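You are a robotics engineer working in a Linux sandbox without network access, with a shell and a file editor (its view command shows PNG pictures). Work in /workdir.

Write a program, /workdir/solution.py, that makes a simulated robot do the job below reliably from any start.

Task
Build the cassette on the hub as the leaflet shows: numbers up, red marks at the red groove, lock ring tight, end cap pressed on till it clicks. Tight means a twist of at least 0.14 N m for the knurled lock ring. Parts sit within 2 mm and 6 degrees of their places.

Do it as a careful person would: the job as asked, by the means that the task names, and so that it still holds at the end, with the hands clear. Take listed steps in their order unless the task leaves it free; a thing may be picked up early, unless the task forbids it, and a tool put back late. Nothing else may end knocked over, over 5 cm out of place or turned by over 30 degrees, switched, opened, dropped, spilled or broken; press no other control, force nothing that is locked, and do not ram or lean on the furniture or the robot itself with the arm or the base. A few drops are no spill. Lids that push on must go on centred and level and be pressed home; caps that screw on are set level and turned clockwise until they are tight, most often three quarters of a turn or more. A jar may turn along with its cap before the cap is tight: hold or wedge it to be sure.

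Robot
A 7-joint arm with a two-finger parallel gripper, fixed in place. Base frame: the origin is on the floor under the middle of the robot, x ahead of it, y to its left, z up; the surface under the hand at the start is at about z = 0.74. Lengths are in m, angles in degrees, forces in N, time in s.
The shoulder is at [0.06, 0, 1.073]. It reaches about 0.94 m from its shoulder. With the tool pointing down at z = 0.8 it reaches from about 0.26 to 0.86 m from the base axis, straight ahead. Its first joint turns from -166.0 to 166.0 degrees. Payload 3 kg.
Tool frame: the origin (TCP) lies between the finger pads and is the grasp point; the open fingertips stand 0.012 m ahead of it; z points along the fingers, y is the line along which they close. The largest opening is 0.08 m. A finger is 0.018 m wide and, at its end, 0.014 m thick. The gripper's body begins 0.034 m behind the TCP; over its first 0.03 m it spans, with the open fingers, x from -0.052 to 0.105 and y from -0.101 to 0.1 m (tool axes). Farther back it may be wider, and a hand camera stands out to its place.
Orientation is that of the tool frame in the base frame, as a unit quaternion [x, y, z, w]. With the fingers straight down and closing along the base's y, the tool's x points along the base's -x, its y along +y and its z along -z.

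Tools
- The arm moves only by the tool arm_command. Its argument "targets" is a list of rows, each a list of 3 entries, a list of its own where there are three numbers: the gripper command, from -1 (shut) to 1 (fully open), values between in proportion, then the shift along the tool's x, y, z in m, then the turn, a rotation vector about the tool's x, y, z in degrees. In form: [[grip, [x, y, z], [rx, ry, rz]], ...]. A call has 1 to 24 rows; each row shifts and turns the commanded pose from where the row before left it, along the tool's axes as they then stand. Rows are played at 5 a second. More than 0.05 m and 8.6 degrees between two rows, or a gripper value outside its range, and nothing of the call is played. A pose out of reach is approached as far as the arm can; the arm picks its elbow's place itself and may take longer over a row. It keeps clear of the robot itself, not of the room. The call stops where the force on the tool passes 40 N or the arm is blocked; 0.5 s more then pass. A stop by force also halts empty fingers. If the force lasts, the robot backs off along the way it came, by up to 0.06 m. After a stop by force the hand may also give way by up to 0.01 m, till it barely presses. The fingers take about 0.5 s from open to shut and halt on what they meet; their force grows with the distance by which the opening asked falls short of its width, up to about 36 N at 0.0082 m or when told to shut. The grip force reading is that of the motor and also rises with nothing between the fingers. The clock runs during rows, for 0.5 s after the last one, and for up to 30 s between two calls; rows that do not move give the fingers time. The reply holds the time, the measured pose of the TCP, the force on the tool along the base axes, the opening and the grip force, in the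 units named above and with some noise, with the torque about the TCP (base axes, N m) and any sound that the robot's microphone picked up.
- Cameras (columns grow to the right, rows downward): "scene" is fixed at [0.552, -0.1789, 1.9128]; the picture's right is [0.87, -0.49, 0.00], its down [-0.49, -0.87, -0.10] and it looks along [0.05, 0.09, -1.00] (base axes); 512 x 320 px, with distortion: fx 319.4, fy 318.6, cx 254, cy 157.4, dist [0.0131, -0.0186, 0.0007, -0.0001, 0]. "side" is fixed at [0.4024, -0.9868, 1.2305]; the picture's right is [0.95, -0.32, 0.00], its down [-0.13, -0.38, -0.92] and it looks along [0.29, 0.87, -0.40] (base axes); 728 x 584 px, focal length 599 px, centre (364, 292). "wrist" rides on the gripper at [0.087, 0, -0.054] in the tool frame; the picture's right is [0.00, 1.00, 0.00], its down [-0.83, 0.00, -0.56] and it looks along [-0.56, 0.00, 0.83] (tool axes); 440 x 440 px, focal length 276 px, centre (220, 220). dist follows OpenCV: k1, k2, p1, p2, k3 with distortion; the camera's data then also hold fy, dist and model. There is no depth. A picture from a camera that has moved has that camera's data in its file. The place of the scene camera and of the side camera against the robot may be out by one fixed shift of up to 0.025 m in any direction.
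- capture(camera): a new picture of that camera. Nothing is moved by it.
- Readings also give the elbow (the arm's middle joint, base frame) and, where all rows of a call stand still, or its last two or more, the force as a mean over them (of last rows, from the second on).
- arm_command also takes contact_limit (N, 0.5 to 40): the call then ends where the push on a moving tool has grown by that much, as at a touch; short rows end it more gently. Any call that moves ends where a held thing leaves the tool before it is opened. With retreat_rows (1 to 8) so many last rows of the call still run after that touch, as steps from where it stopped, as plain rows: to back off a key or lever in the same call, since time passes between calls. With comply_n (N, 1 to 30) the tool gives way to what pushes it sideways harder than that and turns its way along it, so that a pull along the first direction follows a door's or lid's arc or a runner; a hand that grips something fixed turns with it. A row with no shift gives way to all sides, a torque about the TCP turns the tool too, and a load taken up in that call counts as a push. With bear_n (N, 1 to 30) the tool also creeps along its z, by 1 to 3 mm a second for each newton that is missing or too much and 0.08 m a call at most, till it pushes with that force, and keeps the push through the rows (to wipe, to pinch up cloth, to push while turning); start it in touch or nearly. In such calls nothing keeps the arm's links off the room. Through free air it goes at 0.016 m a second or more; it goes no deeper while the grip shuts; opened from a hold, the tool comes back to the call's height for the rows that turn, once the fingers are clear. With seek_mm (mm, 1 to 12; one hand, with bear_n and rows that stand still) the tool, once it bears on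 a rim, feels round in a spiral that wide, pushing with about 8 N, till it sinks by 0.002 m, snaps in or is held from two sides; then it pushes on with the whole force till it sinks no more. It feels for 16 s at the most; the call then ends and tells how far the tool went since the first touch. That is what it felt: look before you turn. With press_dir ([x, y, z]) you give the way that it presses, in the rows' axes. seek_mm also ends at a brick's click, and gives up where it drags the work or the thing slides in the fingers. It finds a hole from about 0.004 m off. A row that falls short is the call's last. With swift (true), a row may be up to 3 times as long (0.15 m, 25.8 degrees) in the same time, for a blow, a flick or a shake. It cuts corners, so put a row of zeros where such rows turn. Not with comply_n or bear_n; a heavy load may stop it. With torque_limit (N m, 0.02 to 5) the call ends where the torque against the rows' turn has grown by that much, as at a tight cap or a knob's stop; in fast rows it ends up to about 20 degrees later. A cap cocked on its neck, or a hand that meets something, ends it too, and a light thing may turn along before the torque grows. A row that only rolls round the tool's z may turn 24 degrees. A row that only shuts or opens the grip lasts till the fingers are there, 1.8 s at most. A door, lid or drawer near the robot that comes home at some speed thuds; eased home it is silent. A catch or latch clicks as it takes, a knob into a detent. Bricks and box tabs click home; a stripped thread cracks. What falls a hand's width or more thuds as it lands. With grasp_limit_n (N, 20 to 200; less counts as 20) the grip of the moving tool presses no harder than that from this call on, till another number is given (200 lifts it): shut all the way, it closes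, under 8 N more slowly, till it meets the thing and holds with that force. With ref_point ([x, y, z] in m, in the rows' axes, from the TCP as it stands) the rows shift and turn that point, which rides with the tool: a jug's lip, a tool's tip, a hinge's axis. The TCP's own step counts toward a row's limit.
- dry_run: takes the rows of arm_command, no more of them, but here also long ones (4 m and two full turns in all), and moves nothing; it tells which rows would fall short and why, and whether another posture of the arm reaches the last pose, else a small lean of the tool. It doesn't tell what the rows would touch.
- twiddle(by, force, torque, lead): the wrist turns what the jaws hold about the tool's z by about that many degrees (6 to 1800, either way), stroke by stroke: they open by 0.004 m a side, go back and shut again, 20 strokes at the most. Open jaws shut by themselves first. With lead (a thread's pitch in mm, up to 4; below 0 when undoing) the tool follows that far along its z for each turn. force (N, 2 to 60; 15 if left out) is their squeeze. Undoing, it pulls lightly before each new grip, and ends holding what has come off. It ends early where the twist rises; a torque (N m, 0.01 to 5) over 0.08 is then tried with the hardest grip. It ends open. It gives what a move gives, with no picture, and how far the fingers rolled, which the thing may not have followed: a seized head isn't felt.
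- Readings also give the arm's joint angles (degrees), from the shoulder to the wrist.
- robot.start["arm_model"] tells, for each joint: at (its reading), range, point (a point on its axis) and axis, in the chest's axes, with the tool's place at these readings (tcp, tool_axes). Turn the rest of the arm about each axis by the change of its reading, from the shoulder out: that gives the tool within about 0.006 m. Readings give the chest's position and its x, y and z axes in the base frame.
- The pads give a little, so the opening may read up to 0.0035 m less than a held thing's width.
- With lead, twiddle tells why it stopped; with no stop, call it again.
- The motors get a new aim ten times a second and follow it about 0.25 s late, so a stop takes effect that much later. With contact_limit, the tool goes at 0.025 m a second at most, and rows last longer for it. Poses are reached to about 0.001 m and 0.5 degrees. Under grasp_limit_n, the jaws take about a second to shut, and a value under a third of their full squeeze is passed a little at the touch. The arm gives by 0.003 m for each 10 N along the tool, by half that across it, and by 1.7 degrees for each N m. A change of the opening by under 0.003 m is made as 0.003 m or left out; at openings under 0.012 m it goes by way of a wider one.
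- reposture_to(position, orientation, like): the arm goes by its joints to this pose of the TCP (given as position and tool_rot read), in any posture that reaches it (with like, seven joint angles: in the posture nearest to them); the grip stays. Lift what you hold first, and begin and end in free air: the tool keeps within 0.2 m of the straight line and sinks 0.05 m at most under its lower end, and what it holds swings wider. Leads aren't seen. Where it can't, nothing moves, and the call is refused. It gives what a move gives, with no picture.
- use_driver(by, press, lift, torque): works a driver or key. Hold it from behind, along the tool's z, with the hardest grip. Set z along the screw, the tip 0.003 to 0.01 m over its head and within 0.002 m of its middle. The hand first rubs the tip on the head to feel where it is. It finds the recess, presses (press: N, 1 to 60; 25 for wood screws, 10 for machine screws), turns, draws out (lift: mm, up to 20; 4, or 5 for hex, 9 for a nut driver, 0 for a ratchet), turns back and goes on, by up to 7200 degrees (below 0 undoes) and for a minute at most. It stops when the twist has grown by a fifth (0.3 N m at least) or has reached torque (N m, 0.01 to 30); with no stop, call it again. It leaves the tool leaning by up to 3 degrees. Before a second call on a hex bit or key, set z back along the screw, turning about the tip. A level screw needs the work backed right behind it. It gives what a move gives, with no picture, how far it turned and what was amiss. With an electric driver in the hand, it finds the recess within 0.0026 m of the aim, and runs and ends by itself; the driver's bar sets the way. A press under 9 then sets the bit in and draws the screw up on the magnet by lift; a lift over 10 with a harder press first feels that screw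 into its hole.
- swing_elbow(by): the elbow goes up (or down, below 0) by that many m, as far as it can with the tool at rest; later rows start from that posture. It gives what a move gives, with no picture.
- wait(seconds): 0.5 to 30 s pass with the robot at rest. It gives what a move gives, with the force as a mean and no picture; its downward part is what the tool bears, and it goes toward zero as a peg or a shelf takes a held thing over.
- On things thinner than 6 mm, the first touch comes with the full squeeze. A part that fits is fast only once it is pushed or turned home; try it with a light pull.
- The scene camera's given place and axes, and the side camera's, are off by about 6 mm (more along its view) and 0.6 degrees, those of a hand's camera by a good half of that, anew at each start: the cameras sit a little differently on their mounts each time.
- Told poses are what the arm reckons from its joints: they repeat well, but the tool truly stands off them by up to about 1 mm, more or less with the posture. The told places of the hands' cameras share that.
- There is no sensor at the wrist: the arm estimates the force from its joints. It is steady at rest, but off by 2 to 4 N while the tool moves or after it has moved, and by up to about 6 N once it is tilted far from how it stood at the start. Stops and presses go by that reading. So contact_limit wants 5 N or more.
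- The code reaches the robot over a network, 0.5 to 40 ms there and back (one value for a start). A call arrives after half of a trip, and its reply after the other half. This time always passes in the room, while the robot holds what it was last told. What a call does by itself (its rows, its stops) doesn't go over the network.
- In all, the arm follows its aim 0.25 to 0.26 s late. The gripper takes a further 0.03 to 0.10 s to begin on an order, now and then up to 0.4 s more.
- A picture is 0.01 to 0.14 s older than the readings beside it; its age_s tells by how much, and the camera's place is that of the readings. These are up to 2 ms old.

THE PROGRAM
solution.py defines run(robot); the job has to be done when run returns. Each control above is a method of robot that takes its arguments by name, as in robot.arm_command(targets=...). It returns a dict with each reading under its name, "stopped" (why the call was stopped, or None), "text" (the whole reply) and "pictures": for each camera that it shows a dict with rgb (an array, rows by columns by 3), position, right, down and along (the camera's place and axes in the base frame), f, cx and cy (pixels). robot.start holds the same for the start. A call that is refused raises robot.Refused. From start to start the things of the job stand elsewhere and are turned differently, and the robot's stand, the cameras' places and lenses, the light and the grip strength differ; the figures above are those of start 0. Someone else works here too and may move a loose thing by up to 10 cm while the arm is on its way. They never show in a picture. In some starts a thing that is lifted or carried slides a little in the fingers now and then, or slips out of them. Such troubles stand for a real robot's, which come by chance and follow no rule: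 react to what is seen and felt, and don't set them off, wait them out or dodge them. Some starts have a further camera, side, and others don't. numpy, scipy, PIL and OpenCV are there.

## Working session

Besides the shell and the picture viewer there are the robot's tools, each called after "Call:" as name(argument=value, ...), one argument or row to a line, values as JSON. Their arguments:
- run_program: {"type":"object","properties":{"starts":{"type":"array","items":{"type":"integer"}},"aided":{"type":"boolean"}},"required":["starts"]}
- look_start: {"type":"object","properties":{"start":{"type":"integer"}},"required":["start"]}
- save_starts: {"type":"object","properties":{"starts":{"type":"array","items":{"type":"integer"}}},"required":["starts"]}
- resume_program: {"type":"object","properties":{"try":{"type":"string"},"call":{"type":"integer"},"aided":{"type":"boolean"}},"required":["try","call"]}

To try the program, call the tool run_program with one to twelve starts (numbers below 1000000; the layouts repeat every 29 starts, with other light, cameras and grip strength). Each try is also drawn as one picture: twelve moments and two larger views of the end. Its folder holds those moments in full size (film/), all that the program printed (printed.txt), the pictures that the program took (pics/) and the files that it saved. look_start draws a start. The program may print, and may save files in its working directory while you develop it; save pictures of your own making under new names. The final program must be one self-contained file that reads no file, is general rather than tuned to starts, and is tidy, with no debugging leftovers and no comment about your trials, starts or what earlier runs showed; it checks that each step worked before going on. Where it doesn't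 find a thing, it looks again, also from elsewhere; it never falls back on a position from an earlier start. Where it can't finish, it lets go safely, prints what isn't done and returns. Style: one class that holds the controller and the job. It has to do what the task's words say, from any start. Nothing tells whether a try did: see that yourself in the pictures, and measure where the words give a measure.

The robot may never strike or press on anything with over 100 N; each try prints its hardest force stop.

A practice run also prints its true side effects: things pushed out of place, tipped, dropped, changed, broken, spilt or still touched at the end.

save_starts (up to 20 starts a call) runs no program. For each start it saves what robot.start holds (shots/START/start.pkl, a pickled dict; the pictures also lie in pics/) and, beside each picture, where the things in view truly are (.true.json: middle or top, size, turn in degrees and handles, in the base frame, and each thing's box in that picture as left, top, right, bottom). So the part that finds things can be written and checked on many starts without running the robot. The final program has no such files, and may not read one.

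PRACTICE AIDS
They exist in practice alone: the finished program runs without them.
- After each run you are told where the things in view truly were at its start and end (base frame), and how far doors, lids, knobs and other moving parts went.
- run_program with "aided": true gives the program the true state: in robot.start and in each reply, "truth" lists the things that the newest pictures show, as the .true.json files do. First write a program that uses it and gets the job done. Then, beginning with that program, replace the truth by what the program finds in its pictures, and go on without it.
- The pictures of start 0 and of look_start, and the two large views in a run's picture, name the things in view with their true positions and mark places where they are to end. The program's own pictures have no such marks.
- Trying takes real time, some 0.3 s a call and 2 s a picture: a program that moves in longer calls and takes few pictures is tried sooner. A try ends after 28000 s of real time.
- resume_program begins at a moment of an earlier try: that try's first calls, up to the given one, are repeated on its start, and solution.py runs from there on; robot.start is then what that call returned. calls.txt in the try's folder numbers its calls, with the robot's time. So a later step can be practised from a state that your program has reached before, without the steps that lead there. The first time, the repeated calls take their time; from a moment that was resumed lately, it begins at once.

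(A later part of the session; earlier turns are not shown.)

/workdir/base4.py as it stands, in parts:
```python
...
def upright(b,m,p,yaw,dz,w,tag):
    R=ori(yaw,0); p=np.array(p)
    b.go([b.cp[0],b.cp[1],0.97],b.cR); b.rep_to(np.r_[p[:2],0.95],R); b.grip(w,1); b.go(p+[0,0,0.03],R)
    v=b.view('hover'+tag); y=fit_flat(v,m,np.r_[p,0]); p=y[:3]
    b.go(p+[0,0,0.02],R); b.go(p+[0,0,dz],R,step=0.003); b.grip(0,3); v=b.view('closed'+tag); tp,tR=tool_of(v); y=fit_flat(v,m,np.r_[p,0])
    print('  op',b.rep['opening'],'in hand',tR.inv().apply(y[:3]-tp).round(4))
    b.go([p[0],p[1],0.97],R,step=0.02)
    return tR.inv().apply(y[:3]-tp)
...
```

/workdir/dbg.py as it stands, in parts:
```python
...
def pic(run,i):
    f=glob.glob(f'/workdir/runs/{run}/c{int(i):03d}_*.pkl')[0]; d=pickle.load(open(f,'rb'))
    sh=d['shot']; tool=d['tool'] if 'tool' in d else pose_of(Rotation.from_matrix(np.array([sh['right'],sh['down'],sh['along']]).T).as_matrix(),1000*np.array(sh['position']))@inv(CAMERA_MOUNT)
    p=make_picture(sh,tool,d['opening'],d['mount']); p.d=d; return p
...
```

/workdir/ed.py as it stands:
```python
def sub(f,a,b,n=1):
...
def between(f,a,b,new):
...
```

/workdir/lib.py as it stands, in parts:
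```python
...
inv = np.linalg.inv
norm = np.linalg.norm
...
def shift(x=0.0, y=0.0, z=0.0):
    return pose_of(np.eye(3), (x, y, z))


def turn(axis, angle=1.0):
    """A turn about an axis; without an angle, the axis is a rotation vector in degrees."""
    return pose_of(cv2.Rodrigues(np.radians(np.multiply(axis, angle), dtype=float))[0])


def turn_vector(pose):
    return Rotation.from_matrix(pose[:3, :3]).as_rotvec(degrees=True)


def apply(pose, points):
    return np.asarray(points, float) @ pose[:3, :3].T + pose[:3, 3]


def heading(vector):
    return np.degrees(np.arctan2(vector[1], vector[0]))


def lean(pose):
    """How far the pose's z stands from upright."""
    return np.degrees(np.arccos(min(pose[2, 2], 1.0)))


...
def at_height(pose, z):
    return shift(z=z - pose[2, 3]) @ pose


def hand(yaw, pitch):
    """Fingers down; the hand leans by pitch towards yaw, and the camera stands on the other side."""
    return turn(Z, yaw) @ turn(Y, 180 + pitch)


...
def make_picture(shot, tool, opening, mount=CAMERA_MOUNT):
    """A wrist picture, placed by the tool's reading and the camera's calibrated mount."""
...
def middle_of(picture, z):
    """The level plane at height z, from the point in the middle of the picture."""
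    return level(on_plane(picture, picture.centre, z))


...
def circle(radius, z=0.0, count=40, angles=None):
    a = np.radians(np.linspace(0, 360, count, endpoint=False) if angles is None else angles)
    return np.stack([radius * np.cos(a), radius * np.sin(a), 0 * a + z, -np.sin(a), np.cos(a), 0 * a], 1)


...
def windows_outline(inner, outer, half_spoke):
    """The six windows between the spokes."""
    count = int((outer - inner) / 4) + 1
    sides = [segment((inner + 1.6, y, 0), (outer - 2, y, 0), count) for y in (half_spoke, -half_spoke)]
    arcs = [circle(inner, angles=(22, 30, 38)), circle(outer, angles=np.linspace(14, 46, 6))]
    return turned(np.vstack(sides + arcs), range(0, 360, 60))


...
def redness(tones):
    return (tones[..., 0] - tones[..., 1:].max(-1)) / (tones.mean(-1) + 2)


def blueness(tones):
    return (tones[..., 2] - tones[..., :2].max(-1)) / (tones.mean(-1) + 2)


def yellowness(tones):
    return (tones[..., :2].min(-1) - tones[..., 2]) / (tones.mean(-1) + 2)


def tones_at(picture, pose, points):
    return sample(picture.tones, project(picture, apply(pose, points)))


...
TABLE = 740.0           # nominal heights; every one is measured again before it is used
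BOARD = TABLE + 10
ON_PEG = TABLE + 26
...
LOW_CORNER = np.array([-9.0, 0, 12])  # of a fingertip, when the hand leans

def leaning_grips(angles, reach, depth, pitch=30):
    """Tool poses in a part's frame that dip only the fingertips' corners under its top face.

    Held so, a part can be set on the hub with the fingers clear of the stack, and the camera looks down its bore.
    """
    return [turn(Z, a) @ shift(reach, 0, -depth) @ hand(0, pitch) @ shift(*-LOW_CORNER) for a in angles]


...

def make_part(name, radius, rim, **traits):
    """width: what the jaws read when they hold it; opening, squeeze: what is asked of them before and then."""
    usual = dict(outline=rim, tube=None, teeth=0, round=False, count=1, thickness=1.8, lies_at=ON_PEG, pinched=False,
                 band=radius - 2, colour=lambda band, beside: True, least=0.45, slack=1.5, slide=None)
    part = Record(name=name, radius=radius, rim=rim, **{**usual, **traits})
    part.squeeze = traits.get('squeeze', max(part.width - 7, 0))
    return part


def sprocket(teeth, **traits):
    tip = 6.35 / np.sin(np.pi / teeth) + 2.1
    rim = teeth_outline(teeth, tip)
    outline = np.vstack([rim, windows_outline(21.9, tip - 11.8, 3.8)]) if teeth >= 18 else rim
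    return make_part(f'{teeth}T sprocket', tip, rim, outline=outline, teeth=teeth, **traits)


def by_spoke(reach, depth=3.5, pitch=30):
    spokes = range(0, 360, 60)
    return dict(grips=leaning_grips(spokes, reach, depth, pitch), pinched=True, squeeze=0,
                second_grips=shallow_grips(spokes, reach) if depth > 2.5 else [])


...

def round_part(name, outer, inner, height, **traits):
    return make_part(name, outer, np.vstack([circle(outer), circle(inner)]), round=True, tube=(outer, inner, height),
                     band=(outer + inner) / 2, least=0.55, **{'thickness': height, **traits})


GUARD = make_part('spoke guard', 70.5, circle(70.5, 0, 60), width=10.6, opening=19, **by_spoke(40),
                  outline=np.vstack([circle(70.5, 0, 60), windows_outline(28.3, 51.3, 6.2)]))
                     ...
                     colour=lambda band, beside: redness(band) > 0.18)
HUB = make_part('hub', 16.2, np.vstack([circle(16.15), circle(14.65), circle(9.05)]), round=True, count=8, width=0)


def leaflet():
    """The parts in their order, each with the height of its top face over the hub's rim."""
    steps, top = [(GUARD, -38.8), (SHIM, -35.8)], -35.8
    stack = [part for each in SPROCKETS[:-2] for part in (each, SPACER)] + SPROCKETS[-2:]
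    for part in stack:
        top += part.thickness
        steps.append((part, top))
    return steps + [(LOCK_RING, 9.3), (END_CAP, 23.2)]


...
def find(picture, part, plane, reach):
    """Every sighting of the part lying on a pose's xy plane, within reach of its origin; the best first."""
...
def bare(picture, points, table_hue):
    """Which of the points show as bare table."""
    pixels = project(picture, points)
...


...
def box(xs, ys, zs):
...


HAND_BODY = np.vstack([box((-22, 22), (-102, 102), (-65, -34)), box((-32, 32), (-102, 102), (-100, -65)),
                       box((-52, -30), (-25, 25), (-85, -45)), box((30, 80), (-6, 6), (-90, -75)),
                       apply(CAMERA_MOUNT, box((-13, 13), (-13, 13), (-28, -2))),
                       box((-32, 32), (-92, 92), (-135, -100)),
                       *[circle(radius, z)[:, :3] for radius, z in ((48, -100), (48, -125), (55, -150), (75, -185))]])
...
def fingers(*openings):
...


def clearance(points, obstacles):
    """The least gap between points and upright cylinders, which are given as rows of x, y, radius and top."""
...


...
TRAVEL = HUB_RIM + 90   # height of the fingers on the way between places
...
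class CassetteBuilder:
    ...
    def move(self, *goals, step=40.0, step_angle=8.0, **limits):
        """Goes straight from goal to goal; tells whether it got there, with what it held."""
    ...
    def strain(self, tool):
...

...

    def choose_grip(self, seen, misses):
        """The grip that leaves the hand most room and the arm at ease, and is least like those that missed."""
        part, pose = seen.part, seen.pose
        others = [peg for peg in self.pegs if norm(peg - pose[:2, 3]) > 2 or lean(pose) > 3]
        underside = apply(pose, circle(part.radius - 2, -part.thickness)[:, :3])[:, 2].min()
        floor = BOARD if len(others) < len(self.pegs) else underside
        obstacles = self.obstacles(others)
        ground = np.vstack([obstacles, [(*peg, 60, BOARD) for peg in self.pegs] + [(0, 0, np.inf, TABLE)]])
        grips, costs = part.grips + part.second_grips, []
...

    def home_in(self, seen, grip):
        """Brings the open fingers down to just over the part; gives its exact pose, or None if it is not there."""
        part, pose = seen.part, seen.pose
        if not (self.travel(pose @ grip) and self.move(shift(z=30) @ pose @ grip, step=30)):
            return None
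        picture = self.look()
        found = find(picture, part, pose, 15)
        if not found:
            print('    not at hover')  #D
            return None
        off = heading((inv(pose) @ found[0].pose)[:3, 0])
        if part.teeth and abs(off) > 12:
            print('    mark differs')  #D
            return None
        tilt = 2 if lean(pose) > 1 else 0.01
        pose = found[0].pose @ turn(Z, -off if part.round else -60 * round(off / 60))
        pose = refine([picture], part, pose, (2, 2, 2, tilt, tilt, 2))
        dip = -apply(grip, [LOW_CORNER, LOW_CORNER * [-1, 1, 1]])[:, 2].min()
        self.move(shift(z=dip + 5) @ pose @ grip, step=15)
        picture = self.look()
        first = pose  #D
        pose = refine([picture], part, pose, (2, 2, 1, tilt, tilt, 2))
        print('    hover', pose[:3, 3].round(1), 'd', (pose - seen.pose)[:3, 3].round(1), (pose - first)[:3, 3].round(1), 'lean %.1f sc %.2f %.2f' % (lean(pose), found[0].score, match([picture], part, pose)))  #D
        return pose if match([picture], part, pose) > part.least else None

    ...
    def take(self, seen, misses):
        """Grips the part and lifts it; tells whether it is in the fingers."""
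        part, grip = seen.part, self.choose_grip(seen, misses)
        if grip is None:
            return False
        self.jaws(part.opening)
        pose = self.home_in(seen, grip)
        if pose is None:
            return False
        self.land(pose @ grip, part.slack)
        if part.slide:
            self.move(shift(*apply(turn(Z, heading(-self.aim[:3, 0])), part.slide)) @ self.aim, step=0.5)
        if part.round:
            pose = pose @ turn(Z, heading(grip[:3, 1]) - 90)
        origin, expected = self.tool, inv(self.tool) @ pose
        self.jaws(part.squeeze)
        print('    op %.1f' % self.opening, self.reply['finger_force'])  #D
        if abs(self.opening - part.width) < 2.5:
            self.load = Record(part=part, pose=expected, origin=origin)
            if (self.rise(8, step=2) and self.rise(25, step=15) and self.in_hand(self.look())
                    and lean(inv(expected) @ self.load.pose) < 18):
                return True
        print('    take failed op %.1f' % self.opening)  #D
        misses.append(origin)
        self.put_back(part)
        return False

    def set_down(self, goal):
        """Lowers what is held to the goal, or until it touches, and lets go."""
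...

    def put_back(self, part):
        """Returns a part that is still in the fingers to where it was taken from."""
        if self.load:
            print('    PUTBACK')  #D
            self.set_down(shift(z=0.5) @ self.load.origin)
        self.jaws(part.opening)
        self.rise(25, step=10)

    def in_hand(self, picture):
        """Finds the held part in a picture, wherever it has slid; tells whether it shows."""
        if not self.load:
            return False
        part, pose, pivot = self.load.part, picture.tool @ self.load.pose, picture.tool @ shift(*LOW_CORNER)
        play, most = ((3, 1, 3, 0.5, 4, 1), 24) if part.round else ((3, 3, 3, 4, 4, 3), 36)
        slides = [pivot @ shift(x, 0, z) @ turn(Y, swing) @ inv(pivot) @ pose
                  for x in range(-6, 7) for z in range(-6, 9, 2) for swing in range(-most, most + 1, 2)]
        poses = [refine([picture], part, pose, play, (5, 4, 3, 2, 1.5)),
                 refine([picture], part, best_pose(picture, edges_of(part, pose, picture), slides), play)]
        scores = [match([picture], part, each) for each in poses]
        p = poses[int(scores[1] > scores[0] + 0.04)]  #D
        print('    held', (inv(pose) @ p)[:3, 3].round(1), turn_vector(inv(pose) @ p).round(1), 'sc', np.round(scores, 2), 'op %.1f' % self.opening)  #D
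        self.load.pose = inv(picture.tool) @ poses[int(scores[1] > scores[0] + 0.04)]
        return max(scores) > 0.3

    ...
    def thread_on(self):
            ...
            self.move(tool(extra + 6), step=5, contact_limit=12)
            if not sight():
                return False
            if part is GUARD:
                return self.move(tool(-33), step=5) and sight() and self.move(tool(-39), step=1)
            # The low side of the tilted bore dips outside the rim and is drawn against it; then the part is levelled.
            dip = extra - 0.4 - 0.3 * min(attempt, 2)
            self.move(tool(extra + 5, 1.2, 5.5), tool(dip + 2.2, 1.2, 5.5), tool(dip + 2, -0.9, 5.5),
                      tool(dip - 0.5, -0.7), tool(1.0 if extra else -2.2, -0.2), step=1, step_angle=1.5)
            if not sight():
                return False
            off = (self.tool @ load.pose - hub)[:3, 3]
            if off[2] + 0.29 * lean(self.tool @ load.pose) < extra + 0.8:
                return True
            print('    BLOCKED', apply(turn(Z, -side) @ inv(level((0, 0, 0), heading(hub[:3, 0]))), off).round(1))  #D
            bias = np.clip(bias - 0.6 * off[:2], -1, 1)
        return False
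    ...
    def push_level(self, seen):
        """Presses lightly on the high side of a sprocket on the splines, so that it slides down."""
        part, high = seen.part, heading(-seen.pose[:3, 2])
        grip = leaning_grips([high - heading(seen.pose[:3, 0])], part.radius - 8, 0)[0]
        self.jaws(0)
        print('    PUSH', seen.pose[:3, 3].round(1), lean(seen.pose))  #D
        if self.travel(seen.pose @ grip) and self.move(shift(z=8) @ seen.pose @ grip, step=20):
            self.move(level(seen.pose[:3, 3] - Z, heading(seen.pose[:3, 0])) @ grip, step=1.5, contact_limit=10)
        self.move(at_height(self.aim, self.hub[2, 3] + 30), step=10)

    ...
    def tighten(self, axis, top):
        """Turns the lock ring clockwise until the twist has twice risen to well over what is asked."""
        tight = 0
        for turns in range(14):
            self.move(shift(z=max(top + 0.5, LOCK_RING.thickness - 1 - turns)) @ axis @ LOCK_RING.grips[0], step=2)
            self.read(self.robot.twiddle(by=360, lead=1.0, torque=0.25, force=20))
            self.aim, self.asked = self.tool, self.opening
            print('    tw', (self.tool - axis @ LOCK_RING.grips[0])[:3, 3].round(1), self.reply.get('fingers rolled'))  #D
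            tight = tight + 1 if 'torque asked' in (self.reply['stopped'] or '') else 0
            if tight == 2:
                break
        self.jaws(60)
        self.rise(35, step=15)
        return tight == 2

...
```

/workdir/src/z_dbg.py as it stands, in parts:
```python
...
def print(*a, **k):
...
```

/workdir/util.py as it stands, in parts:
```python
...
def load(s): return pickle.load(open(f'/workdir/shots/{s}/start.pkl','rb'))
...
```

```bash
cd /workdir && cat src/b_pic.py src/c_out.py src/f_arm.py; cat mk.py; cat src/z_dbg.py; cat src/inject.txt
```

```text
# ---------------------------------------------------------------- pictures

CAMERA_MOUNT = shift(86.6, 0, -54.2) @ turn(Y, -34.22) @ turn(Z, 90)

# One finger in the tool's axes, with y counted from its pad: the blocks that hide the view, and its clear edges.
FINGER_BLOCKS = [np.array([[x, y, z] for x in (-10, 10) for y in (-1.5, 15.5) for z in (-7, 12.5)]),
                 np.array([[x, y, z] for x in (-11, 11) for y, z in ((7, -5), (17, -5), (8, -34), (35, -34))])]
FINGER_EDGES = np.array([[8.8, 2.0, 9.6, 9.14, 13.0, 9.71], [8.7, 9.24, 8.51, 8.9, 9.2, -3.95],
                         [8.63, 14.39, 8.44, 8.98, 14.35, -4.01], [7.99, 7.93, -5.64, -6.5, 7.92, -5.61],
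                         [-8.27, 6.49, -5.53, -8.04, 0.82, -5.5], [8.96, 16.38, -6.78, 9.91, 22.78, -17.88],
                         [9.17, 8.59, -7.15, 9.98, 16.43, -20.4], [-9.22, 8.7, -7.12, -9.62, 13.9, -16.44]])


def make_picture(shot, tool, opening, mount=CAMERA_MOUNT):
    """A wrist picture, placed by the tool's reading and the camera's calibrated mount."""
    tones = cv2.GaussianBlur(np.sqrt(shot['rgb'].astype(np.float32)), (0, 0), 0.7)
    picture = Record(tones=tones, opening=opening, tool=tool, camera=tool @ mount, focal=shot['f'],
                     centre=np.array([shot['cx'], shot['cy']]), white=np.percentile(tones, 99.5))
    free = np.zeros(tones.shape[:2], np.uint8)
    free[3:-3, 3:-3] = 1
    for side in (1, -1):
        for block in FINGER_BLOCKS:
            corners = project(picture, apply(tool, (block + Y * opening / 2) * [1, side, 1]))
            cv2.fillConvexPoly(free, cv2.convexHull(corners.round().astype(np.int32)), 0)
    picture.free = free
    return picture


def project(picture, points):
    seen = apply(inv(picture.camera), points)
    return seen[..., :2] / np.maximum(seen[..., 2:], 1) * picture.focal + picture.centre


def on_plane(picture, pixel, z):
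    """The point at height z that a pixel shows."""
    ray = picture.camera[:3, :3] @ [*(np.asarray(pixel) - picture.centre) / picture.focal, 1]
    return picture.camera[:3, 3] + ray * (z - picture.camera[2, 3]) / ray[2]


def middle_of(picture, z):
    """The level plane at height z, from the point in the middle of the picture."""
    return level(on_plane(picture, picture.centre, z))


def sample(image, pixels, mode=cv2.INTER_LINEAR):
    grid = pixels.reshape(-1, pixels.shape[-2], 2).astype(np.float32)
    return cv2.remap(image, grid, None, mode).reshape(pixels.shape[:-1] + image.shape[2:])


def in_sight(picture, pixels):
    return sample(picture.free, pixels, cv2.INTER_NEAREST) > 0


def grain_of(tones):
    """For each pixel, twice the direction of its edge as a vector that is long where the edge is clear."""
    dx, dy = (cv2.Sobel(tones, cv2.CV_32F, *order, scale=1 / 8) for order in ((1, 0), (0, 1)))
    xx, xy, yy = (cv2.GaussianBlur((a * b).sum(2), (0, 0), 0.6) for a, b in ((dx, dx), (dx, dy), (dy, dy)))
    return np.dstack([xx - yy, 2 * xy]) / (xx + yy + 0.15)[..., None]


def outline_pixels(picture, outline, poses):
    """Where an outline shows at one or many poses, and its normals there."""
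    rotation, place = np.swapaxes(poses[..., :3, :3], -1, -2), poses[..., None, :3, 3]
    points = outline[:, :3] @ rotation + place
    pixels = project(picture, points)
    along = project(picture, points + 0.1 * outline[:, 3:] @ rotation) - pixels
    along /= norm(along, axis=-1, keepdims=True) + 1e-9
    return points, pixels, along[..., ::-1] * [1, -1]


def agreement(picture, outline, poses):
    """How well the picture's edges run along an outline at each pose: 0 by chance, 1 at best."""
    if not hasattr(picture, 'grain'):
        picture.grain = grain_of(picture.tones)
    _, pixels, normals = outline_pixels(picture, outline, np.asarray(poses))
    grain, seen = sample(picture.grain, pixels), in_sight(picture, pixels)
    nx, ny = normals[..., 0], normals[..., 1]
    match = grain[..., 0] * (nx * nx - ny * ny) + grain[..., 1] * 2 * nx * ny
    return (match * seen).sum(-1) / np.maximum(seen.sum(-1), 0.5 * len(outline))


def agreements(picture, outline, poses):
    return np.concatenate([agreement(picture, outline, poses[i:i + 1000]) for i in range(0, len(poses), 1000)])


def best_pose(picture, outline, poses):
    poses = np.reshape(poses, (-1, 4, 4))
    return poses[agreements(picture, outline, poses).argmax()]


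def around(pose, reach, step):
    """The pose shifted over a level grid."""
    steps = np.arange(-reach, reach + step / 2, step)
    return np.array([shift(x, y) for x in steps for y in steps]) @ pose


def nearest_edges(picture, pixels, normals, window):
    """The distance along each normal to the likeliest edge within the window, and its weight."""
    steps = np.arange(-window - 1, window + 1.01, 0.5)
    profile = sample(picture.tones, pixels[:, None] + normals[:, None] * steps[:, None], cv2.INTER_CUBIC)
    slope = norm(profile[:, 2:] - profile[:, :-2], axis=2)
    before, here, after, steps = slope[:, :-2], slope[:, 1:-1], slope[:, 2:], steps[2:-2]
    merit = here * (here >= after) * (here > before) * np.exp(-0.5 * (steps / window) ** 2)
    pick = np.arange(len(pixels)), merit.argmax(1)
    bend = np.minimum(before[pick] - 2 * here[pick] + after[pick], -1e-6)
    found = (merit[pick] > 0.3) & in_sight(picture, pixels)
    distance = steps[pick[1]] + 0.25 * (before[pick] - after[pick]) / bend
    return distance * found, np.minimum(here[pick], 1) * found


def fit(views, pose, play, windows=(3, 2, 1.5)):
    """Refines a pose on the edges of (picture, outline) pairs.

    play says how far it may be off along, and about, its own axes.
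    """
    start, change = pose, np.zeros(6)
    axes = np.kron(np.eye(2), pose[:3, :3])
    stiffness = axes @ np.diag(0.5 / np.square(play)) @ axes.T
    scale = np.array([1, 1, 1, *np.radians([1, 1, 1])])
    for window in windows:
        slopes, gaps, weights = [], [], []
        for picture, outline in views:
            points, pixels, normals = outline_pixels(picture, outline, pose)
            gap, weight = nearest_edges(picture, pixels, normals, window)
            slope = np.stack([((project(picture, points + 0.1 * axis) - pixels) * normals).sum(1) * 10
                              for axis in (X, Y, Z)], 1)
            slopes.append(np.hstack([slope, np.cross(points - pose[:3, 3], slope)]) * scale)
            gaps.append(gap)
            weights.append(weight)
        slope, gap, weight = np.vstack(slopes), np.concatenate(gaps), np.concatenate(weights) ** 2
        gap = gap + slope @ change
        for softness in (2, 1, 0.6, 0.4, 0.4, 0.4):
            trust = weight / (1 + ((gap - slope @ change) / softness) ** 2)
            change = np.linalg.solve(slope.T * trust @ slope + stiffness, slope.T * trust @ gap)
        pose = pose_of(turn(change[3:])[:3, :3] @ start[:3, :3], start[:3, 3] + change[:3])
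    return pose


# ---------------------------------------------------------------- outlines: rows of a point and the edge's direction

def circle(radius, z=0.0, count=40, angles=None):
    a = np.radians(np.linspace(0, 360, count, endpoint=False) if angles is None else angles)
    return np.stack([radius * np.cos(a), radius * np.sin(a), 0 * a + z, -np.sin(a), np.cos(a), 0 * a], 1)


def segment(start, end, count):
    way = np.subtract(end, start)
    return np.hstack([np.linspace(start, end, count), np.tile(way / norm(way), (count, 1))])


def turned(outline, angles):
    """Copies of an outline, turned about z by each of the angles."""
    return np.vstack([apply(turn(Z, a), np.reshape(outline, (-1, 3))).reshape(-1, 6) for a in angles])


def windows_outline(inner, outer, half_spoke):
    """The six windows between the spokes."""
    count = int((outer - inner) / 4) + 1
    sides = [segment((inner + 1.6, y, 0), (outer - 2, y, 0), count) for y in (half_spoke, -half_spoke)]
    arcs = [circle(inner, angles=(22, 30, 38)), circle(outer, angles=np.linspace(14, 46, 6))]
    return turned(np.vstack(sides + arcs), range(0, 360, 60))


def teeth_outline(teeth, tip):
    tooth = [[tip, 0, 0, 0, 1, 0], [tip - 1, 1.85, 0, -0.91, 0.41, 0], [tip - 1, -1.85, 0, 0.91, 0.41, 0],
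             [tip - 4, 3.35, 0, -0.9, 0.44, 0], [tip - 4, -3.35, 0, 0.9, 0.44, 0],
             *circle(tip - 5.6, angles=[180 / teeth])]
    return turned(np.array(tooth), 90 + 360 * np.arange(teeth) / teeth)


def fingers_outline(opening):
    finger = np.vstack([segment(edge[:3], edge[3:], 6) for edge in FINGER_EDGES])
    finger[:, 1] += opening / 2
    return np.vstack([finger, finger * [1, -1, 1, 1, -1, 1]])


def crossing(outline, eye, z):
    """Where the lines from an outline's points to the eye pass the height z."""
    points = outline[:, :3]
    return (points + (eye - points) * ((z - points[:, 2]) / (eye[2] - points[:, 2]))[:, None])[:, :2]


def past_body(outline, eye, depth):
    """Which points of a part that sits so deep on the hub are not hidden by the splined body."""
    return np.all([norm(crossing(outline, eye, z), axis=1) > 16.6 for z in np.linspace(0.1, depth, 6)], 0)


def flanks(radius, low, high, eye):
    """The two straight edges that an upright cylinder shows to an eye beside it."""
    if norm(eye[:2]) < 2.5 * radius:
        return np.zeros((0, 6))
    spread = np.degrees(np.arccos(radius / norm(eye[:2])))
    return turned(segment((radius, 0, low), (radius, 0, high), int((high - low) / 2) + 2),
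                  heading(eye) + np.array([spread, -spread]))


def tube_outline(outer, inner, height, eye):
    """The edges of a tube under z = 0; of a low one only those that stand against the background."""
    near, far = (0, -height) if eye[2] > -height / 2 else (-height, 0)
    rim, bore = circle(outer, far), circle(inner, far)
    wall_shows, bore_shows = rim[:, :2] @ eye[:2] > outer ** 2, bore[:, :2] @ eye[:2] < inner ** 2
    edges = [rim[wall_shows], bore[bore_shows & (norm(crossing(bore, eye, near), axis=1) < inner)]]
    if height < 5:
        return np.vstack(edges + [circle(outer, near)[~wall_shows], circle(inner, near)[~bore_shows]])
    return np.vstack([edges[0], circle(outer, near), circle(inner, near), flanks(outer, 1 - height, -1, eye)])


def hub_outline(picture, hub, part=None):
    """What shows of the hub's rim, shoulder and axle; through the bore alone where a part is over them."""
    eye = apply(inv(hub), picture.camera[:3, 3])
    low = np.vstack([circle(14.65, 0, 48), circle(16.15, 0, 48), circle(9.05, 2.2, 32)])
    for radius, z in [(9.7, 2.6)] + [(7.7, z) for z in np.linspace(2.8, 14.5, 8)]:
        low = low[(low[:, 2] > z - 0.5) | (norm(crossing(low, eye, z), axis=1) > radius)]
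    chamfer = circle(7.3, 13.1, 24)
    edges = np.vstack([low, circle(6.05, 14.8, 24), chamfer[norm(crossing(chamfer, eye, 14.8), axis=1) > 6.7],
                       flanks(7.3, 5, 12.5, eye)])
    if part is not None:
        middle = apply(inv(hub), part[:3, 3])
        for z in (middle[2], middle[2] - 2):
            edges = edges[(edges[:, 2] > z + 1) | (norm(crossing(edges, eye, z) - middle[:2], axis=1) < 16)]
    return edges


# ---------------------------------------------------------------- colours, from tones that are roots of the pixel values

def redness(tones):
    return (tones[..., 0] - tones[..., 1:].max(-1)) / (tones.mean(-1) + 2)


def blueness(tones):
    return (tones[..., 2] - tones[..., :2].max(-1)) / (tones.mean(-1) + 2)


def yellowness(tones):
    return (tones[..., :2].min(-1) - tones[..., 2]) / (tones.mean(-1) + 2)


def tones_at(picture, pose, points):
    return sample(picture.tones, project(picture, apply(pose, points)))


# ---------------------------------------------------------------- the arm's reach and the hand's bulk

def box(xs, ys, zs):
    axes = [np.linspace(low, high, int((high - low) / 14) + 2) for low, high in (xs, ys, zs)]
    return np.stack(np.meshgrid(*axes), -1).reshape(-1, 3)


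HAND_BODY = np.vstack([box((-22, 22), (-102, 102), (-65, -34)), box((-32, 32), (-102, 102), (-100, -65)),
                       box((-52, -30), (-25, 25), (-85, -45)), box((30, 80), (-6, 6), (-90, -75)),
                       apply(CAMERA_MOUNT, box((-13, 13), (-13, 13), (-28, -2))),
                       box((-32, 32), (-92, 92), (-135, -100)),
                       *[circle(radius, z)[:, :3] for radius, z in ((48, -100), (48, -125), (55, -150), (75, -185))]])
FINGER = np.vstack([box((-9, 9), (0, 14), (-5, 12)), FINGER_BLOCKS[1]])
HUB_BULK = [(36, -115), (28, -40), (16.4, 0), (9.7, 2.6), (7.5, 15)]  # cylinders: radius, and top over the rim


def fingers(*openings):
    return np.vstack([(FINGER + Y * opening / 2) * [1, side, 1] for opening in openings for side in (1, -1)])


def clearance(points, obstacles):
    """The least gap between points and upright cylinders, which are given as rows of x, y, radius and top."""
    beside = norm(points[:, None, :2] - obstacles[:, :2], axis=2) - obstacles[:, 2]
    return np.maximum(beside, points[:, 2:] - obstacles[:, 3]).min()


def forward(arm, joints):
    """The tool's pose at these joint angles, and its Jacobian (metres and radians)."""
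    pose, axes, points = np.eye(4), [], []
    for axis, point, change in zip(arm.axes, arm.points, joints - arm.at):
        axes.append(pose[:3, :3] @ axis)
        points.append(apply(pose, point))
        joint = turn(axis, change)
        joint[:3, 3] = point - joint[:3, :3] @ point
        pose = pose @ joint
    tool = pose @ arm.tool
    return tool, np.vstack([np.cross(axes, (tool[:3, 3] - points) / 1000).T, np.transpose(axes)])


def posture(arm, tool):
    """(strain, joint angles) of the easiest elbow-up posture for a tool pose; the strain is infinite out of reach."""
    azimuth = heading(tool[:3, 3] - arm.points[0])
    roll = azimuth - heading(-tool[:3, 0])
    low, high = arm.range.T
    best = np.inf, None
    for twist, bend in ((0, 50), (0, -20), (70, 25), (-70, 25)):
        joints = np.array([azimuth, 30, 0, 105, twist, bend, roll - 0.8 * twist])
        for _ in range(30):
            now, jacobian = forward(arm, joints)
            error = np.r_[(tool - now)[:3, 3] / 1000, np.radians(turn_vector(tool @ inv(now)))]
            if norm(error) < 3e-4:
                break
            jacobian[:, 2] = 0
            step = np.degrees(jacobian.T @ np.linalg.solve(jacobian @ jacobian.T + 1e-4 * np.eye(6), error))
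            joints = joints + step * min(1, 20 / abs(step).max())
        else:
            continue
        joints = wrap(joints - (low + high) / 2) + (low + high) / 2
        room = np.minimum(joints - low, high - joints)
        room[3] = min(room[3], joints[3] - 25)
        strain = (np.maximum(0, 1 - np.r_[room / 30, abs(joints[5]) / 25]) ** 2).sum() + 0.2 * (joints[4] / 90) ** 2
        if room.min() > 3 and strain < best[0]:
            best = strain, joints
    return best
import sys,glob,re
final=len(sys.argv)>1 and sys.argv[1]=='final'
s=''.join(open(f).read() for f in sorted(glob.glob('/workdir/src/[a-y]_*.py')))
if final:
    s=''.join(l for l in s.splitlines(True) if not l.rstrip().endswith('#D')).replace('Refused as e:','Refused:')
else: 
    open('/workdir/lib.py','w').write(s); s+=open('/workdir/src/z_dbg.py').read()
open('/workdir/solution.py','w').write(s); compile(s,'s','exec'); print(len(s.splitlines()),'lines')


import pickle as _pk, sys as _sys, builtins as _b
_log = open('log.txt', 'w')
def print(*a, **k):
    _b.print(*a, **k, file=_log); _log.flush()
    if str(a[0]).startswith(('Stopped', 'The cassette')): _b.print(*a)
np.set_printoptions(suppress=True, linewidth=200)
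_n = [0]
def _shoot(self):
    rep = self.robot.capture(camera='wrist')
    f = _sys._getframe(1)
    while f.f_code.co_name in ('look', 'look_at'): f = f.f_back
    name = 'c%03d_%02d_%s' % (_n[0], self.done, f.f_code.co_name); _n[0] += 1
    _pk.dump(dict(shot=rep['pictures']['wrist'], opening=self.opening, tool=self.tool, mount=self.mount, hub=self.hub, truth=rep.get('truth'), joints=self.reply['joint angles']), open(name + '.pkl', 'wb'))
    print('      [%s]' % name[:4], end='')
    return rep['pictures']['wrist'], self.tool, self.opening
CassetteBuilder.shoot = _shoot


# practice only: let parts fall at random moments of their carry
_rng = np.random.default_rng(SEED)
_plan = {}
def _due(self):
    if not self.load: return False
    key = (self.done, self.load.part.name)
    if key not in _plan:
        _plan[key] = int(_rng.choice(WHEN)) if _rng.random() < RATE(self.load.part) else -1
    _plan[key] -= 1
    return _plan[key] == -1 and not _plan.__setitem__(key, -5)
def _drop(self):
    part = self.load.part
    c = (self.tool @ self.load.pose)[:3, 3]
    v = _rng.normal(size=2) * (0.5 if c[2] < 935 and self.from_hub(c) < 30 else 2.5 if c[2] < 800 else 6)
    way = (self.aim[:3, :3].T @ np.r_[v, 0]).round(1)
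    print('    INJECT', part.name, c.round(), v.round(1))
    g = min(1.0, (part.width + 4) / 40 - 1)
    self.robot.arm_command(targets=[[float(np.clip(self.asked / 40 - 1, -1, 1)), (way / 1000).tolist(), [0, 0, 0]]] + [[g, (way / 1000).tolist(), [0, 0, 0]]] * 2 + [[g, [0, 0, 0], [0, 0, 0]]] * 2)
    self.aim = self.aim @ shift(*3 * way)
    self.play([[[0, 0, 0], [0, 0, 0]]] * 3)
_move, _hop = CassetteBuilder.move, CassetteBuilder.hop
def _mv(self, *goals, **k):
    if len(goals) == 1 and _due(self):
        _move(self, between(self.aim, goals[0], norm((goals[0] - self.aim)[:3, 3]) / 9.99 + 1e-3, 90)[:int(_rng.integers(1, 10))][-1], **k)
        if self.load: _drop(self)
        return self.load is not None
    return _move(self, *goals, **k)
def _hp(self, goal, joints):
    if _due(self):
        j = np.array(self.reply['joint angles']); j = j + (joints - j) * _rng.uniform(0.1, 0.95)
        via = forward(self.arm, j)[0]
        _hop(self, at_height(via, max(via[2, 3], TRAVEL)), j)
        if self.load: _drop(self)
        return False
    return _hop(self, goal, joints)
CassetteBuilder.move, CassetteBuilder.hop = _mv, _hp
_run = run
def run(robot):
    global _rng
    _rng = np.random.default_rng([SEED, int(robot.start['pictures']['wrist']['rgb'].sum())])
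    _run(robot)
```

```bash
cd /workdir && cat dbg.py drops.py util.py ed.py ev.py vw.py lg.sh inj.sh; ls; ls tries* 2>/dev/null | tail -5; df -h /workdir | tail -1
```

```text
from util import *
from lib import *
np.set_printoptions(precision=2,suppress=True,linewidth=200)
def pic(run,i):
    f=glob.glob(f'/workdir/runs/{run}/c{int(i):03d}_*.pkl')[0]; d=pickle.load(open(f,'rb'))
    sh=d['shot']; tool=d['tool'] if 'tool' in d else pose_of(Rotation.from_matrix(np.array([sh['right'],sh['down'],sh['along']]).T).as_matrix(),1000*np.array(sh['position']))@inv(CAMERA_MOUNT)
    p=make_picture(sh,tool,d['opening'],d['mount']); p.d=d; return p
def draw(p,outline,pose,im=None,k=2,col=(0,255,0)):
    im=cv2.resize(p.d['shot']['rgb'],None,fx=k,fy=k,interpolation=cv2.INTER_CUBIC) if im is None else im
    for u in outline_pixels(p,outline,pose)[1]: cv2.circle(im,tuple((((u+.5)*k-.5)*16).round().astype(int)),16,col,-1,cv2.LINE_AA,4)
    return im
from dbg import *
PARTS={p.name:p for p,_ in leaflet()}
def samples(pat='034*'):
    out=[]
    for f in sorted(glob.glob(f'runs/{pat}/d[0-9]*.pkl')):
        d=pickle.load(open(f,'rb')); run=f.split('/')[1]; i=int(f[-7:-4]); c=1000*np.array(d['truth']['centre'])
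        d.update(run=run,i=i,c=c,part=PARTS[d['name']],tilt=min(d['truth']['tilt'],180-d['truth']['tilt']))
        out.append(Record(**d))
    return out
import pickle, json, numpy as np, cv2
def load(s): return pickle.load(open(f'/workdir/shots/{s}/start.pkl','rb'))
def save(name,rgb,scale=1,interp=cv2.INTER_CUBIC):
    if scale!=1: rgb=cv2.resize(rgb,None,fx=scale,fy=scale,interpolation=interp)
    cv2.imwrite(f'/workdir/tmp/{name}.png',rgb[...,::-1] if rgb.ndim==3 else rgb)
np.set_printoptions(precision=4,suppress=True,linewidth=200)
def ray(c,uv):
    uv=np.atleast_2d(np.array(uv,float))
    K=np.array([[c['f'],0,c['cx']],[0,c.get('fy',c['f']),c['cy']],[0,0,1]])
    n=cv2.undistortPoints(uv[:,None],K,np.array(c.get('dist',np.zeros(5)),float))[:,0]
    d=n[:,:1]*c['right']+n[:,1:]*c['down']+c['along']
    return d/np.linalg.norm(d,axis=1,keepdims=True)
def tri(obs):
    A=np.zeros((3,3));b=np.zeros(3)
    for c,uv in obs:
        d=ray(c,uv)[0];M=np.eye(3)-np.outer(d,d);A+=M;b+=M@c['position']
    return np.linalg.solve(A,b)
def onz(c,uv,z):
    d=ray(c,uv); return c['position']+d*((z-c['position'][2])/d[:,2])[:,None]
def proj(c,P):
    P=np.asarray(P,float)-c['position']
    x=P@c['right'];y=P@c['down'];z=P@c['along']
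    x=x/z;y=y/z
    if 'dist' in c:
        k1,k2,p1,p2,k3=c['dist'];r=x*x+y*y;q=1+k1*r+k2*r*r+k3*r**3
        x,y=x*q+2*p1*x*y+p2*(r+2*x*x),y*q+p1*(r+2*y*y)+2*p2*x*y
    return np.stack([c['f']*x+c['cx'],c.get('fy',c['f'])*y+c['cy']],-1)
def ortho(c,xy,z,half,res):
    n=int(round(2*half/res)); g=(np.arange(n)-(n-1)/2)*res
    X,Y=np.meshgrid(g,-g)
    uv=proj(c,np.stack([X+xy[0],Y+xy[1],np.full_like(X,z)],-1)).astype(np.float32)
    return cv2.remap(c['rgb'],uv[...,0],uv[...,1],cv2.INTER_CUBIC)
import glob
def caps(run):
    out={}
    for f in sorted(glob.glob(f'/workdir/runs/{run}/c[0-9]*.pkl')):
        d=pickle.load(open(f,'rb')); out[f.split('/')[-1][1:-4]]=list(d['pictures'].values())[0]
    return out
def sheet(name,ims,cols,scale=1,labels=None):
    ims=[cv2.resize(i,None,fx=scale,fy=scale,interpolation=cv2.INTER_CUBIC) if scale!=1 else i.copy() for i in ims]
    if labels:
        for i,l in zip(ims,labels): cv2.putText(i,str(l),(4,16),0,0.55,(255,255,0),1,cv2.LINE_AA)
    while len(ims)%cols: ims.append(np.zeros_like(ims[0]))
    save(name,np.vstack([np.hstack(ims[r:r+cols]) for r in range(0,len(ims),cols)]))
def sub(f,a,b,n=1):
    p='/workdir/src/'+f.removesuffix('.py')+'.py'; s=open(p).read(); assert s.count(a)>=1,(f,a[:60]); assert n!=1 or s.count(a)==1,('many',a[:60]); open(p,'w').write(s.replace(a,b))
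def between(f,a,b,new):
    p='/workdir/src/'+f.removesuffix('.py')+'.py'; s=open(p).read(); i=s.index(a); j=s.index(b,i+1) if b else len(s); open(p,'w').write(s[:i]+new+s[j:])
import re,sys,glob
# one line per part that had trouble
for f in sorted(sum([glob.glob(f'runs/{a}*/log.txt') for a in sys.argv[1].split(',')],[])):
    last=int(sys.argv[2]) if len(sys.argv)>2 else 99
    blocks=re.split(r'^\* ',open(f).read(),flags=re.M); out=[]
    for b in blocks:
        L=b.splitlines(); ev=[]; trouble=False
        for l in L[1:]:
            c=re.findall(r'\[c(\d+)\]',l); c='c%d '%int(c[-1]) if c else ''; t=re.sub(r'\s*\[c\d+\]','',l).strip(); t=re.sub(r'\s+',' ',t).replace('[ ','[').replace('. ',' ').replace('.]',']')
            if t.startswith('INJECT'): ev.append('INJ'+re.search(r'\[.*?\]',t)[0]); trouble=True
            elif t.startswith('LOST') and not (ev and ev[-1].startswith('INJ')): ev.append('LOST'+re.search(r'\[.*?\]',t)[0]); trouble=True
            elif t.startswith('INSPECT') and trouble: e=c+'I'+t.split('->')[1].replace('lean ','l').replace('sc ','').replace(' True','').replace(' False','!'); ev.append(e)
            elif re.match('NOGRIP|NOTON|PUSH|PUTBACK|BLOCKED|not at|mark d|take f|no post|REFUSED|STAND|FLIP|DRAG',t): ev.append(c+t[:22].replace(' sprocket','')); trouble=True
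            elif t.startswith('grip') and trouble: m=re.search(r'#(\d+)/(\d+).*pitch (\d+)',t); ev.append(('deep' if int(m[1])<int(m[2]) else 'shallow')+m[3])
            elif t.startswith('STOP') and not re.search('changed by as much|left the tool|twist at',t): ev.append(t[:60]); trouble=True
            elif t.startswith('Stopped'): ev.append('== '+t.split('.')[0][:45]); trouble=True
        dd=[]
        for e in ev:
            if not any(re.sub(r'[-\d.]','',e)==re.sub(r'[-\d.]','',x) for x in dd[-4:-2]) or len(dd)<7 or e.startswith('=='): dd.append(e)
        if trouble: out.append(f'{f[5:-8]} {L[0][:16].split()[0]}: '+' | '.join(dd[:14]+[x for x in dd[14:] if x.startswith('==')]))
    print('\n'.join(out[-last:]))
import sys
from util import *
def ims(run,ids,crop=(40,420,30,410)):
    out=[];lab=[]
    for i in ids:
        f=glob.glob(f'/workdir/runs/{run}/c{int(i):03d}_*.pkl')[0]; d=pickle.load(open(f,'rb'))
        out.append(d['shot']['rgb'][crop[0]:crop[1],crop[2]:crop[3]]); lab.append(run[:3]+run[9:]+' '+f.split('/')[-1][:-4])
    return out,lab
if __name__=='__main__':
    I=[];L=[]; cols=4; sc=1; crop=(40,420,30,410)
    for a in sys.argv[1:]:
        if a.startswith('cols='): cols=int(a[5:]); continue
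        if a.startswith('sc='): sc=float(a[3:]); continue
        if a.startswith('crop='): crop=tuple(map(int,a[5:].split(','))); continue
        run,ids=a.split(':'); i,l=ims(run,ids.split(','),crop); I+=i;L+=l
    sheet('v',I,cols,sc,L)
#!/bin/sh
# lg.sh run from to : log lines between two picture numbers
awk -v a=$2 -v b=$3 '{s=$0; while(match(s,/\[c[0-9]+\]/)){n=substr(s,RSTART+2,3)+0; s=substr(s,RSTART+RLENGTH)} if(n>=a&&n<=b)print}' /workdir/runs/$1/log.txt | sed 's/  */ /g; s/\[ /[/g; s/\. / /g; s/\.\]/]/g' | cut -c1-${4:-170}
#!/bin/sh
# usage: inj.sh seed 'rate lambda' 'when list'
cd /workdir && python3 mk.py && printf '\nSEED = %s\nRATE = lambda part: %s\nWHEN = %s\n' "$1" "$2" "$3" >> solution.py && cat src/inject.txt >> solution.py && python3 -c "compile(open('solution.py').read(),'s','exec')"
an1.py
an2.py
an3.py
an4.py
ba0.py
ba1.py
ba2.py
base.py
base2.py
base3.py
base4.py
cal0.npy
cal0_0.npy
cal0_1.npy
dbg.py
drops.py
ed.py
ev.py
ev1.py
fing.py
fing2.py
fit0.py
hub0.py
hub1.py
ik1.py
inj.sh
lg.sh
lib.py
m_.py
mk.py
pics
runs
shots
solution.py
src
st.py
start0
sv.py
t.py
t1.py
t2.py
t3.py
tmp
tv1.py
tv2.py
tv3.py
tv4.py
util.py
vw.py
/dev/vda        252G  8.4G   73G  11% /
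```

```bash
cd /workdir && cp -r src src_036 && cat > t.py <<'EOF'
from ed import *
between('d_parts', "def leaning_grips(", "def make_part(", '''def leaning_grip(angle, reach, depth, pitch=30):
    """A tool pose in a part's frame that dips the fingertips' low corners under its top face.

    Held so, a part can be set on the hub with the fingers clear of the stack, and the camera looks down its bore.
    """
    return turn(Z, angle) @ shift(reach, 0, -depth) @ hand(0, pitch) @ shift(*-LOW_CORNER)


def depth_of(grip):
    return -apply(grip, [LOW_CORNER, LOW_CORNER * [-1, 1, 1]])[:, 2].min()


def rim_grips(angles, thickness=1.8):
    """(drawback, tool pose) across a flat part, which lies as near the middle of the pads as each depth allows."""
    grips = []
    for depth in (13, 11, 7.2, 6.2, thickness + 0.7):
        for pitch in (30, 43):
            sin, cos, up = np.sin(np.radians(pitch)), np.cos(np.radians(pitch)), depth - 1
            reach = max(1, min((9 - up * sin) / cos, (up * cos - 2.3) / sin))
            grips += [(18 / (depth + 3) + pitch / 40, leaning_grip(a, reach, depth, pitch)) for a in angles]
    return grips


def spoke_grips(inner, depth):
    """(drawback, tool pose) that pinch a spoke outside this radius: deep, or down to what the part lies on."""
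    kinds = [(0, depth * np.sqrt(3), depth, 30), (1.5, 6, 2.5, 30), (1.5, 6, 2.5, 43)]
    return [(drawback, leaning_grip(angle, inner + out, *rest))
            for drawback, out, *rest in kinds for angle in range(0, 360, 60)]


def side_grips(depth):
    """(drawback, tool pose) with the pads' ends on both sides of a tall round part; the first is upright."""
    kinds = [(0, depth, 0)] + [(1.5, min(depth, 5), pitch) for pitch in (-10, -20, 15, 30, 42)]
    return [(drawback, shift(z=-down) @ hand(angle, pitch) @ shift(z=-8.5))
            for drawback, down, pitch in kinds for angle in range(0, 360, 15)]


''')
between('d_parts', "def by_spoke(", "def round_part(", '''def by_spoke(inner, depth):
    return dict(grips=spoke_grips(inner, depth), width=6, opening=13, pinched=True, squeeze=0)


''')
between('d_parts', "GUARD = make_part(", "HUB = make_part(", '''GUARD = make_part('spoke guard', 70.5, circle(70.5, 0, 60), **{**by_spoke(29.6, 6), 'width': 10.6, 'opening': 19},
                  outline=np.vstack([circle(70.5, 0, 60), windows_outline(28.3, 51.3, 6.2)]))
SHIM = round_part('gold shim', 21.4, 17.6, 1.8, width=41.8, opening=52, grips=rim_grips(range(0, 360, 20)),
                  colour=lambda band, beside: yellowness(band) > 0.14 and redness(band) < 0.25)
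SPACER = round_part('spacer', 21.45, 17.6, 2.25, width=41.2, opening=52, count=7,
                    grips=rim_grips(range(0, 360, 20), 2.25),
                    colour=lambda band, beside: (band.mean() < 0.75 * beside and np.ptp(band) < 0.36 * band.mean()
                                                 and yellowness(band) < 0.14 and blueness(band) < 0.1))
SPROCKETS = [sprocket(32, **by_spoke(23.4, 8)), sprocket(29, **by_spoke(23.4, 7)), sprocket(26, **by_spoke(23.3, 5.5)),
             sprocket(23, **by_spoke(22.7, 3.5)),
             sprocket(20, width=6, opening=10, pinched=True, squeeze=0, slack=0.6, slide=(1, 0, -0.6),
                      grips=[(0, leaning_grip(angle, 23, 2, 40)) for angle in range(0, 360, 60)]),
             sprocket(18, width=73.6, opening=80, grips=rim_grips(range(15, 360, 30))),
             sprocket(16, width=66.2, opening=78, grips=rim_grips(range(10, 360, 20))),
             sprocket(14, width=58.1, opening=70, grips=rim_grips(range(10, 360, 20))),
             sprocket(12, width=50.4, opening=62, grips=rim_grips(range(10, 360, 20), 3), thickness=4.1,
                      lies_at=ON_PEG + 2.3)]
LOCK_RING = round_part('lock ring', 19.7, 10.95, 7.3, width=37.1, opening=50, thickness=13.6, lies_at=TABLE + 13.6,
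                       grips=side_grips(3.5), colour=lambda band, beside: blueness(band) > 0.12)
END_CAP = round_part('end cap', 10, 7.4, 20.5, width=19.2, opening=34, lies_at=TABLE + 20.5,
                     grips=side_grips(6.5), colour=lambda band, beside: redness(band) > 0.18)
''')
between('g_job', "    def choose_grip(", "    def home_in(", '''    def headroom(self, part):
        """How far under the part's top face the fingers may reach, so as to stay over the stack when they let go."""
        if part.thickness > 5:
            return np.inf
        tops = [top for each, top in self.steps[:self.done] if each.teeth]
        return release_height(part) - max(tops, default=-np.inf)

    def choose_grip(self, seen, misses):
        """The firmest grip that leaves the hand room and the arm at ease, and is least like those that missed."""
        part, pose = seen.part, seen.pose
        on_top = lean(pose) < 3 and abs(pose[2, 3] - part.lies_at) < 3
        others = [peg for peg in self.pegs if norm(peg - pose[:2, 3]) > 6 or not on_top]
        on_peg = len(others) < len(self.pegs)
        underside = apply(pose, circle(part.radius - 2, -part.thickness)[:, :3])[:, 2].min()
        obstacles = self.obstacles(others)
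        ground = np.vstack([obstacles, [(*peg, 60, BOARD) for peg in self.pegs] + [(0, 0, np.inf, TABLE)]])
        options = []
        for drawback, grip in part.grips:
            if not (5 if on_peg and part.round else 0) < depth_of(grip) < self.headroom(part):
                continue
            tool = pose @ grip
            tips = apply(tool, fingers(part.opening, part.width)) + Z * 1.5
            room, finger_room = clearance(apply(tool, HAND_BODY), ground), clearance(tips, obstacles)
            cost = drawback + 2 * max(0, 1 - room / 25) ** 2 + 2 * max(0, 1 - finger_room / 3)
            cost += lean(tool @ turn(X, 180)) / 100 + sum(2 * (norm(turn_vector(inv(tool) @ miss)) < 25) for miss in misses)
            if underside < TABLE + 4:
                prints = box((-12, 12), (part.width / 2 + 9, part.opening / 2 + 20), (12, 12))
                prints = apply(tool, np.vstack([prints, prints * [1, -1, 1]])) * [1, 1, 0] + Z * (TABLE + 5)
                cost += (2 if part.pinched else 8) * (1 - bare(seen.picture, prints, self.table_hue).mean())
            if room > 3 and finger_room > 0 and tips[:, 2].min() > (BOARD if on_peg else underside):
                options.append((cost, grip))
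        best, least = None, np.inf
        for cost, grip in sorted(options, key=lambda option: option[0]):
            for each in [pose @ grip, at_height(pose @ grip, TRAVEL)] + [self.hub @ grip] * (2 if part.teeth else 0):
                cost += self.strain(each) / 2 if cost < least - 0.01 else np.inf
            if cost < least:
                best, least = grip, cost
        if best is None: print('  NOGRIP', part.name, len(options))  #D
        if best is not None: print('  grip %s cost %.2f depth %.1f room %.0f %.1f yaw %.0f pitch %.0f' % (part.name, least, depth_of(best), clearance(apply(pose @ best, HAND_BODY), ground), clearance(apply(pose @ best, fingers(part.opening, part.width)) + Z * 1.5, obstacles), heading(-(seen.pose @ best)[:3, 0]), lean(best @ turn(X, 180))))  #D
        return best

''')
sub('g_job', '''        dip = -apply(grip, [LOW_CORNER, LOW_CORNER * [-1, 1, 1]])[:, 2].min()
        self.move(shift(z=dip + 5) @ pose @ grip, step=15)''', '''        self.move(shift(z=depth_of(grip) + 5) @ pose @ grip, step=15)''')
sub('g_job', "self.load = Record(part=part, pose=expected, origin=origin)", "self.load = Record(part=part, pose=expected, origin=pose)")
sub('g_job', "self.set_down(shift(z=0.5) @ self.load.origin)", "self.set_down(shift(z=0.5) @ self.load.origin @ inv(self.load.pose))")
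sub('g_job', "for x in range(-6, 7) for z in range(-6, 9, 2)", "for x in range(-9, 10) for z in range(-6, 9, 2)")
sub('g_job', "tool(1.0 if extra else -2.2, -0.2)", "tool(release_height(part), -0.2)")
sub('g_job', "grip = leaning_grips([high - heading(seen.pose[:3, 0])], part.radius - 8, 0)[0]", "grip = leaning_grip(high - heading(seen.pose[:3, 0]), part.radius - 8, 0)")
sub('g_job', "LOCK_RING.grips[0]", "LOCK_RING.grips[0][1]", 2)
sub('d_parts', "def leaflet():", '''def release_height(part):
    """Where its top face stands over the hub's rim when the splines have taken it."""
    return 1.0 if part.thickness > 4 else -2.2


def leaflet():''')
EOF
python3 t.py && python3 mk.py && cat > t1.py <<'EOF'
from dbg import *
# colours of rings in the survey pictures
import json,os
rows=[]
for run in sorted(glob.glob('runs/036_*')+glob.glob('runs/035_*')+glob.glob('runs/033_*')+glob.glob('runs/032_*')):
    s=int(run.split('start')[1]); run=run[5:]
    out=[]
    for i in range(3):
        try: p=pic(run,i)
        except IndexError: continue
        p=make_picture(p.d['shot'],p.tool,p.opening,pic(run,9).d['mount'])
        P=Record(**{**vars(SPACER),'colour':lambda a,b:True,'count':8})
        for seen in find(p,P,middle_of(p,ON_PEG),360):
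            band,inside,outside=(np.median(tones_at(p,seen.pose,circle(r)[:,:3]),0) for r in (P.band,P.band-7,P.radius+4))
            out.append((*seen.pose[:2,3],seen.score,*band,*inside,*outside,p.white))
    rows.append((run,np.array(out)))
pickle.dump(rows,open('tmp/ringcol.pkl','wb'))
EOF
time python3 t1.py; ls shots | head -40 | tr '\n' ' '
```

```text
1337 lines
0 1 10 11 12 13 14 15 16 17 18 19 2 20 21 22 23 24 25 26 27 28 3 4 5 6 7 8 9 Traceback (most recent call last):
  File "/workdir/t1.py", line 11, in <module>
    p=make_picture(p.d['shot'],p.tool,p.opening,pic(run,9).d['mount'])
                                                ~~~^^^^^^^
  File "/workdir/dbg.py", line 5, in pic
    f=glob.glob(f'/workdir/runs/{run}/c{int(i):03d}_*.pkl')[0]; d=pickle.load(open(f,'rb'))
      ~~~~~~~~~~~~~~~~~~~~~~~~~~~~~~~~~~~~~~~~~~~~~~~~~~~~~^^^
IndexError: list index out of range

real	0m5.511s
user	0m5.129s
sys	0m0.472s
```

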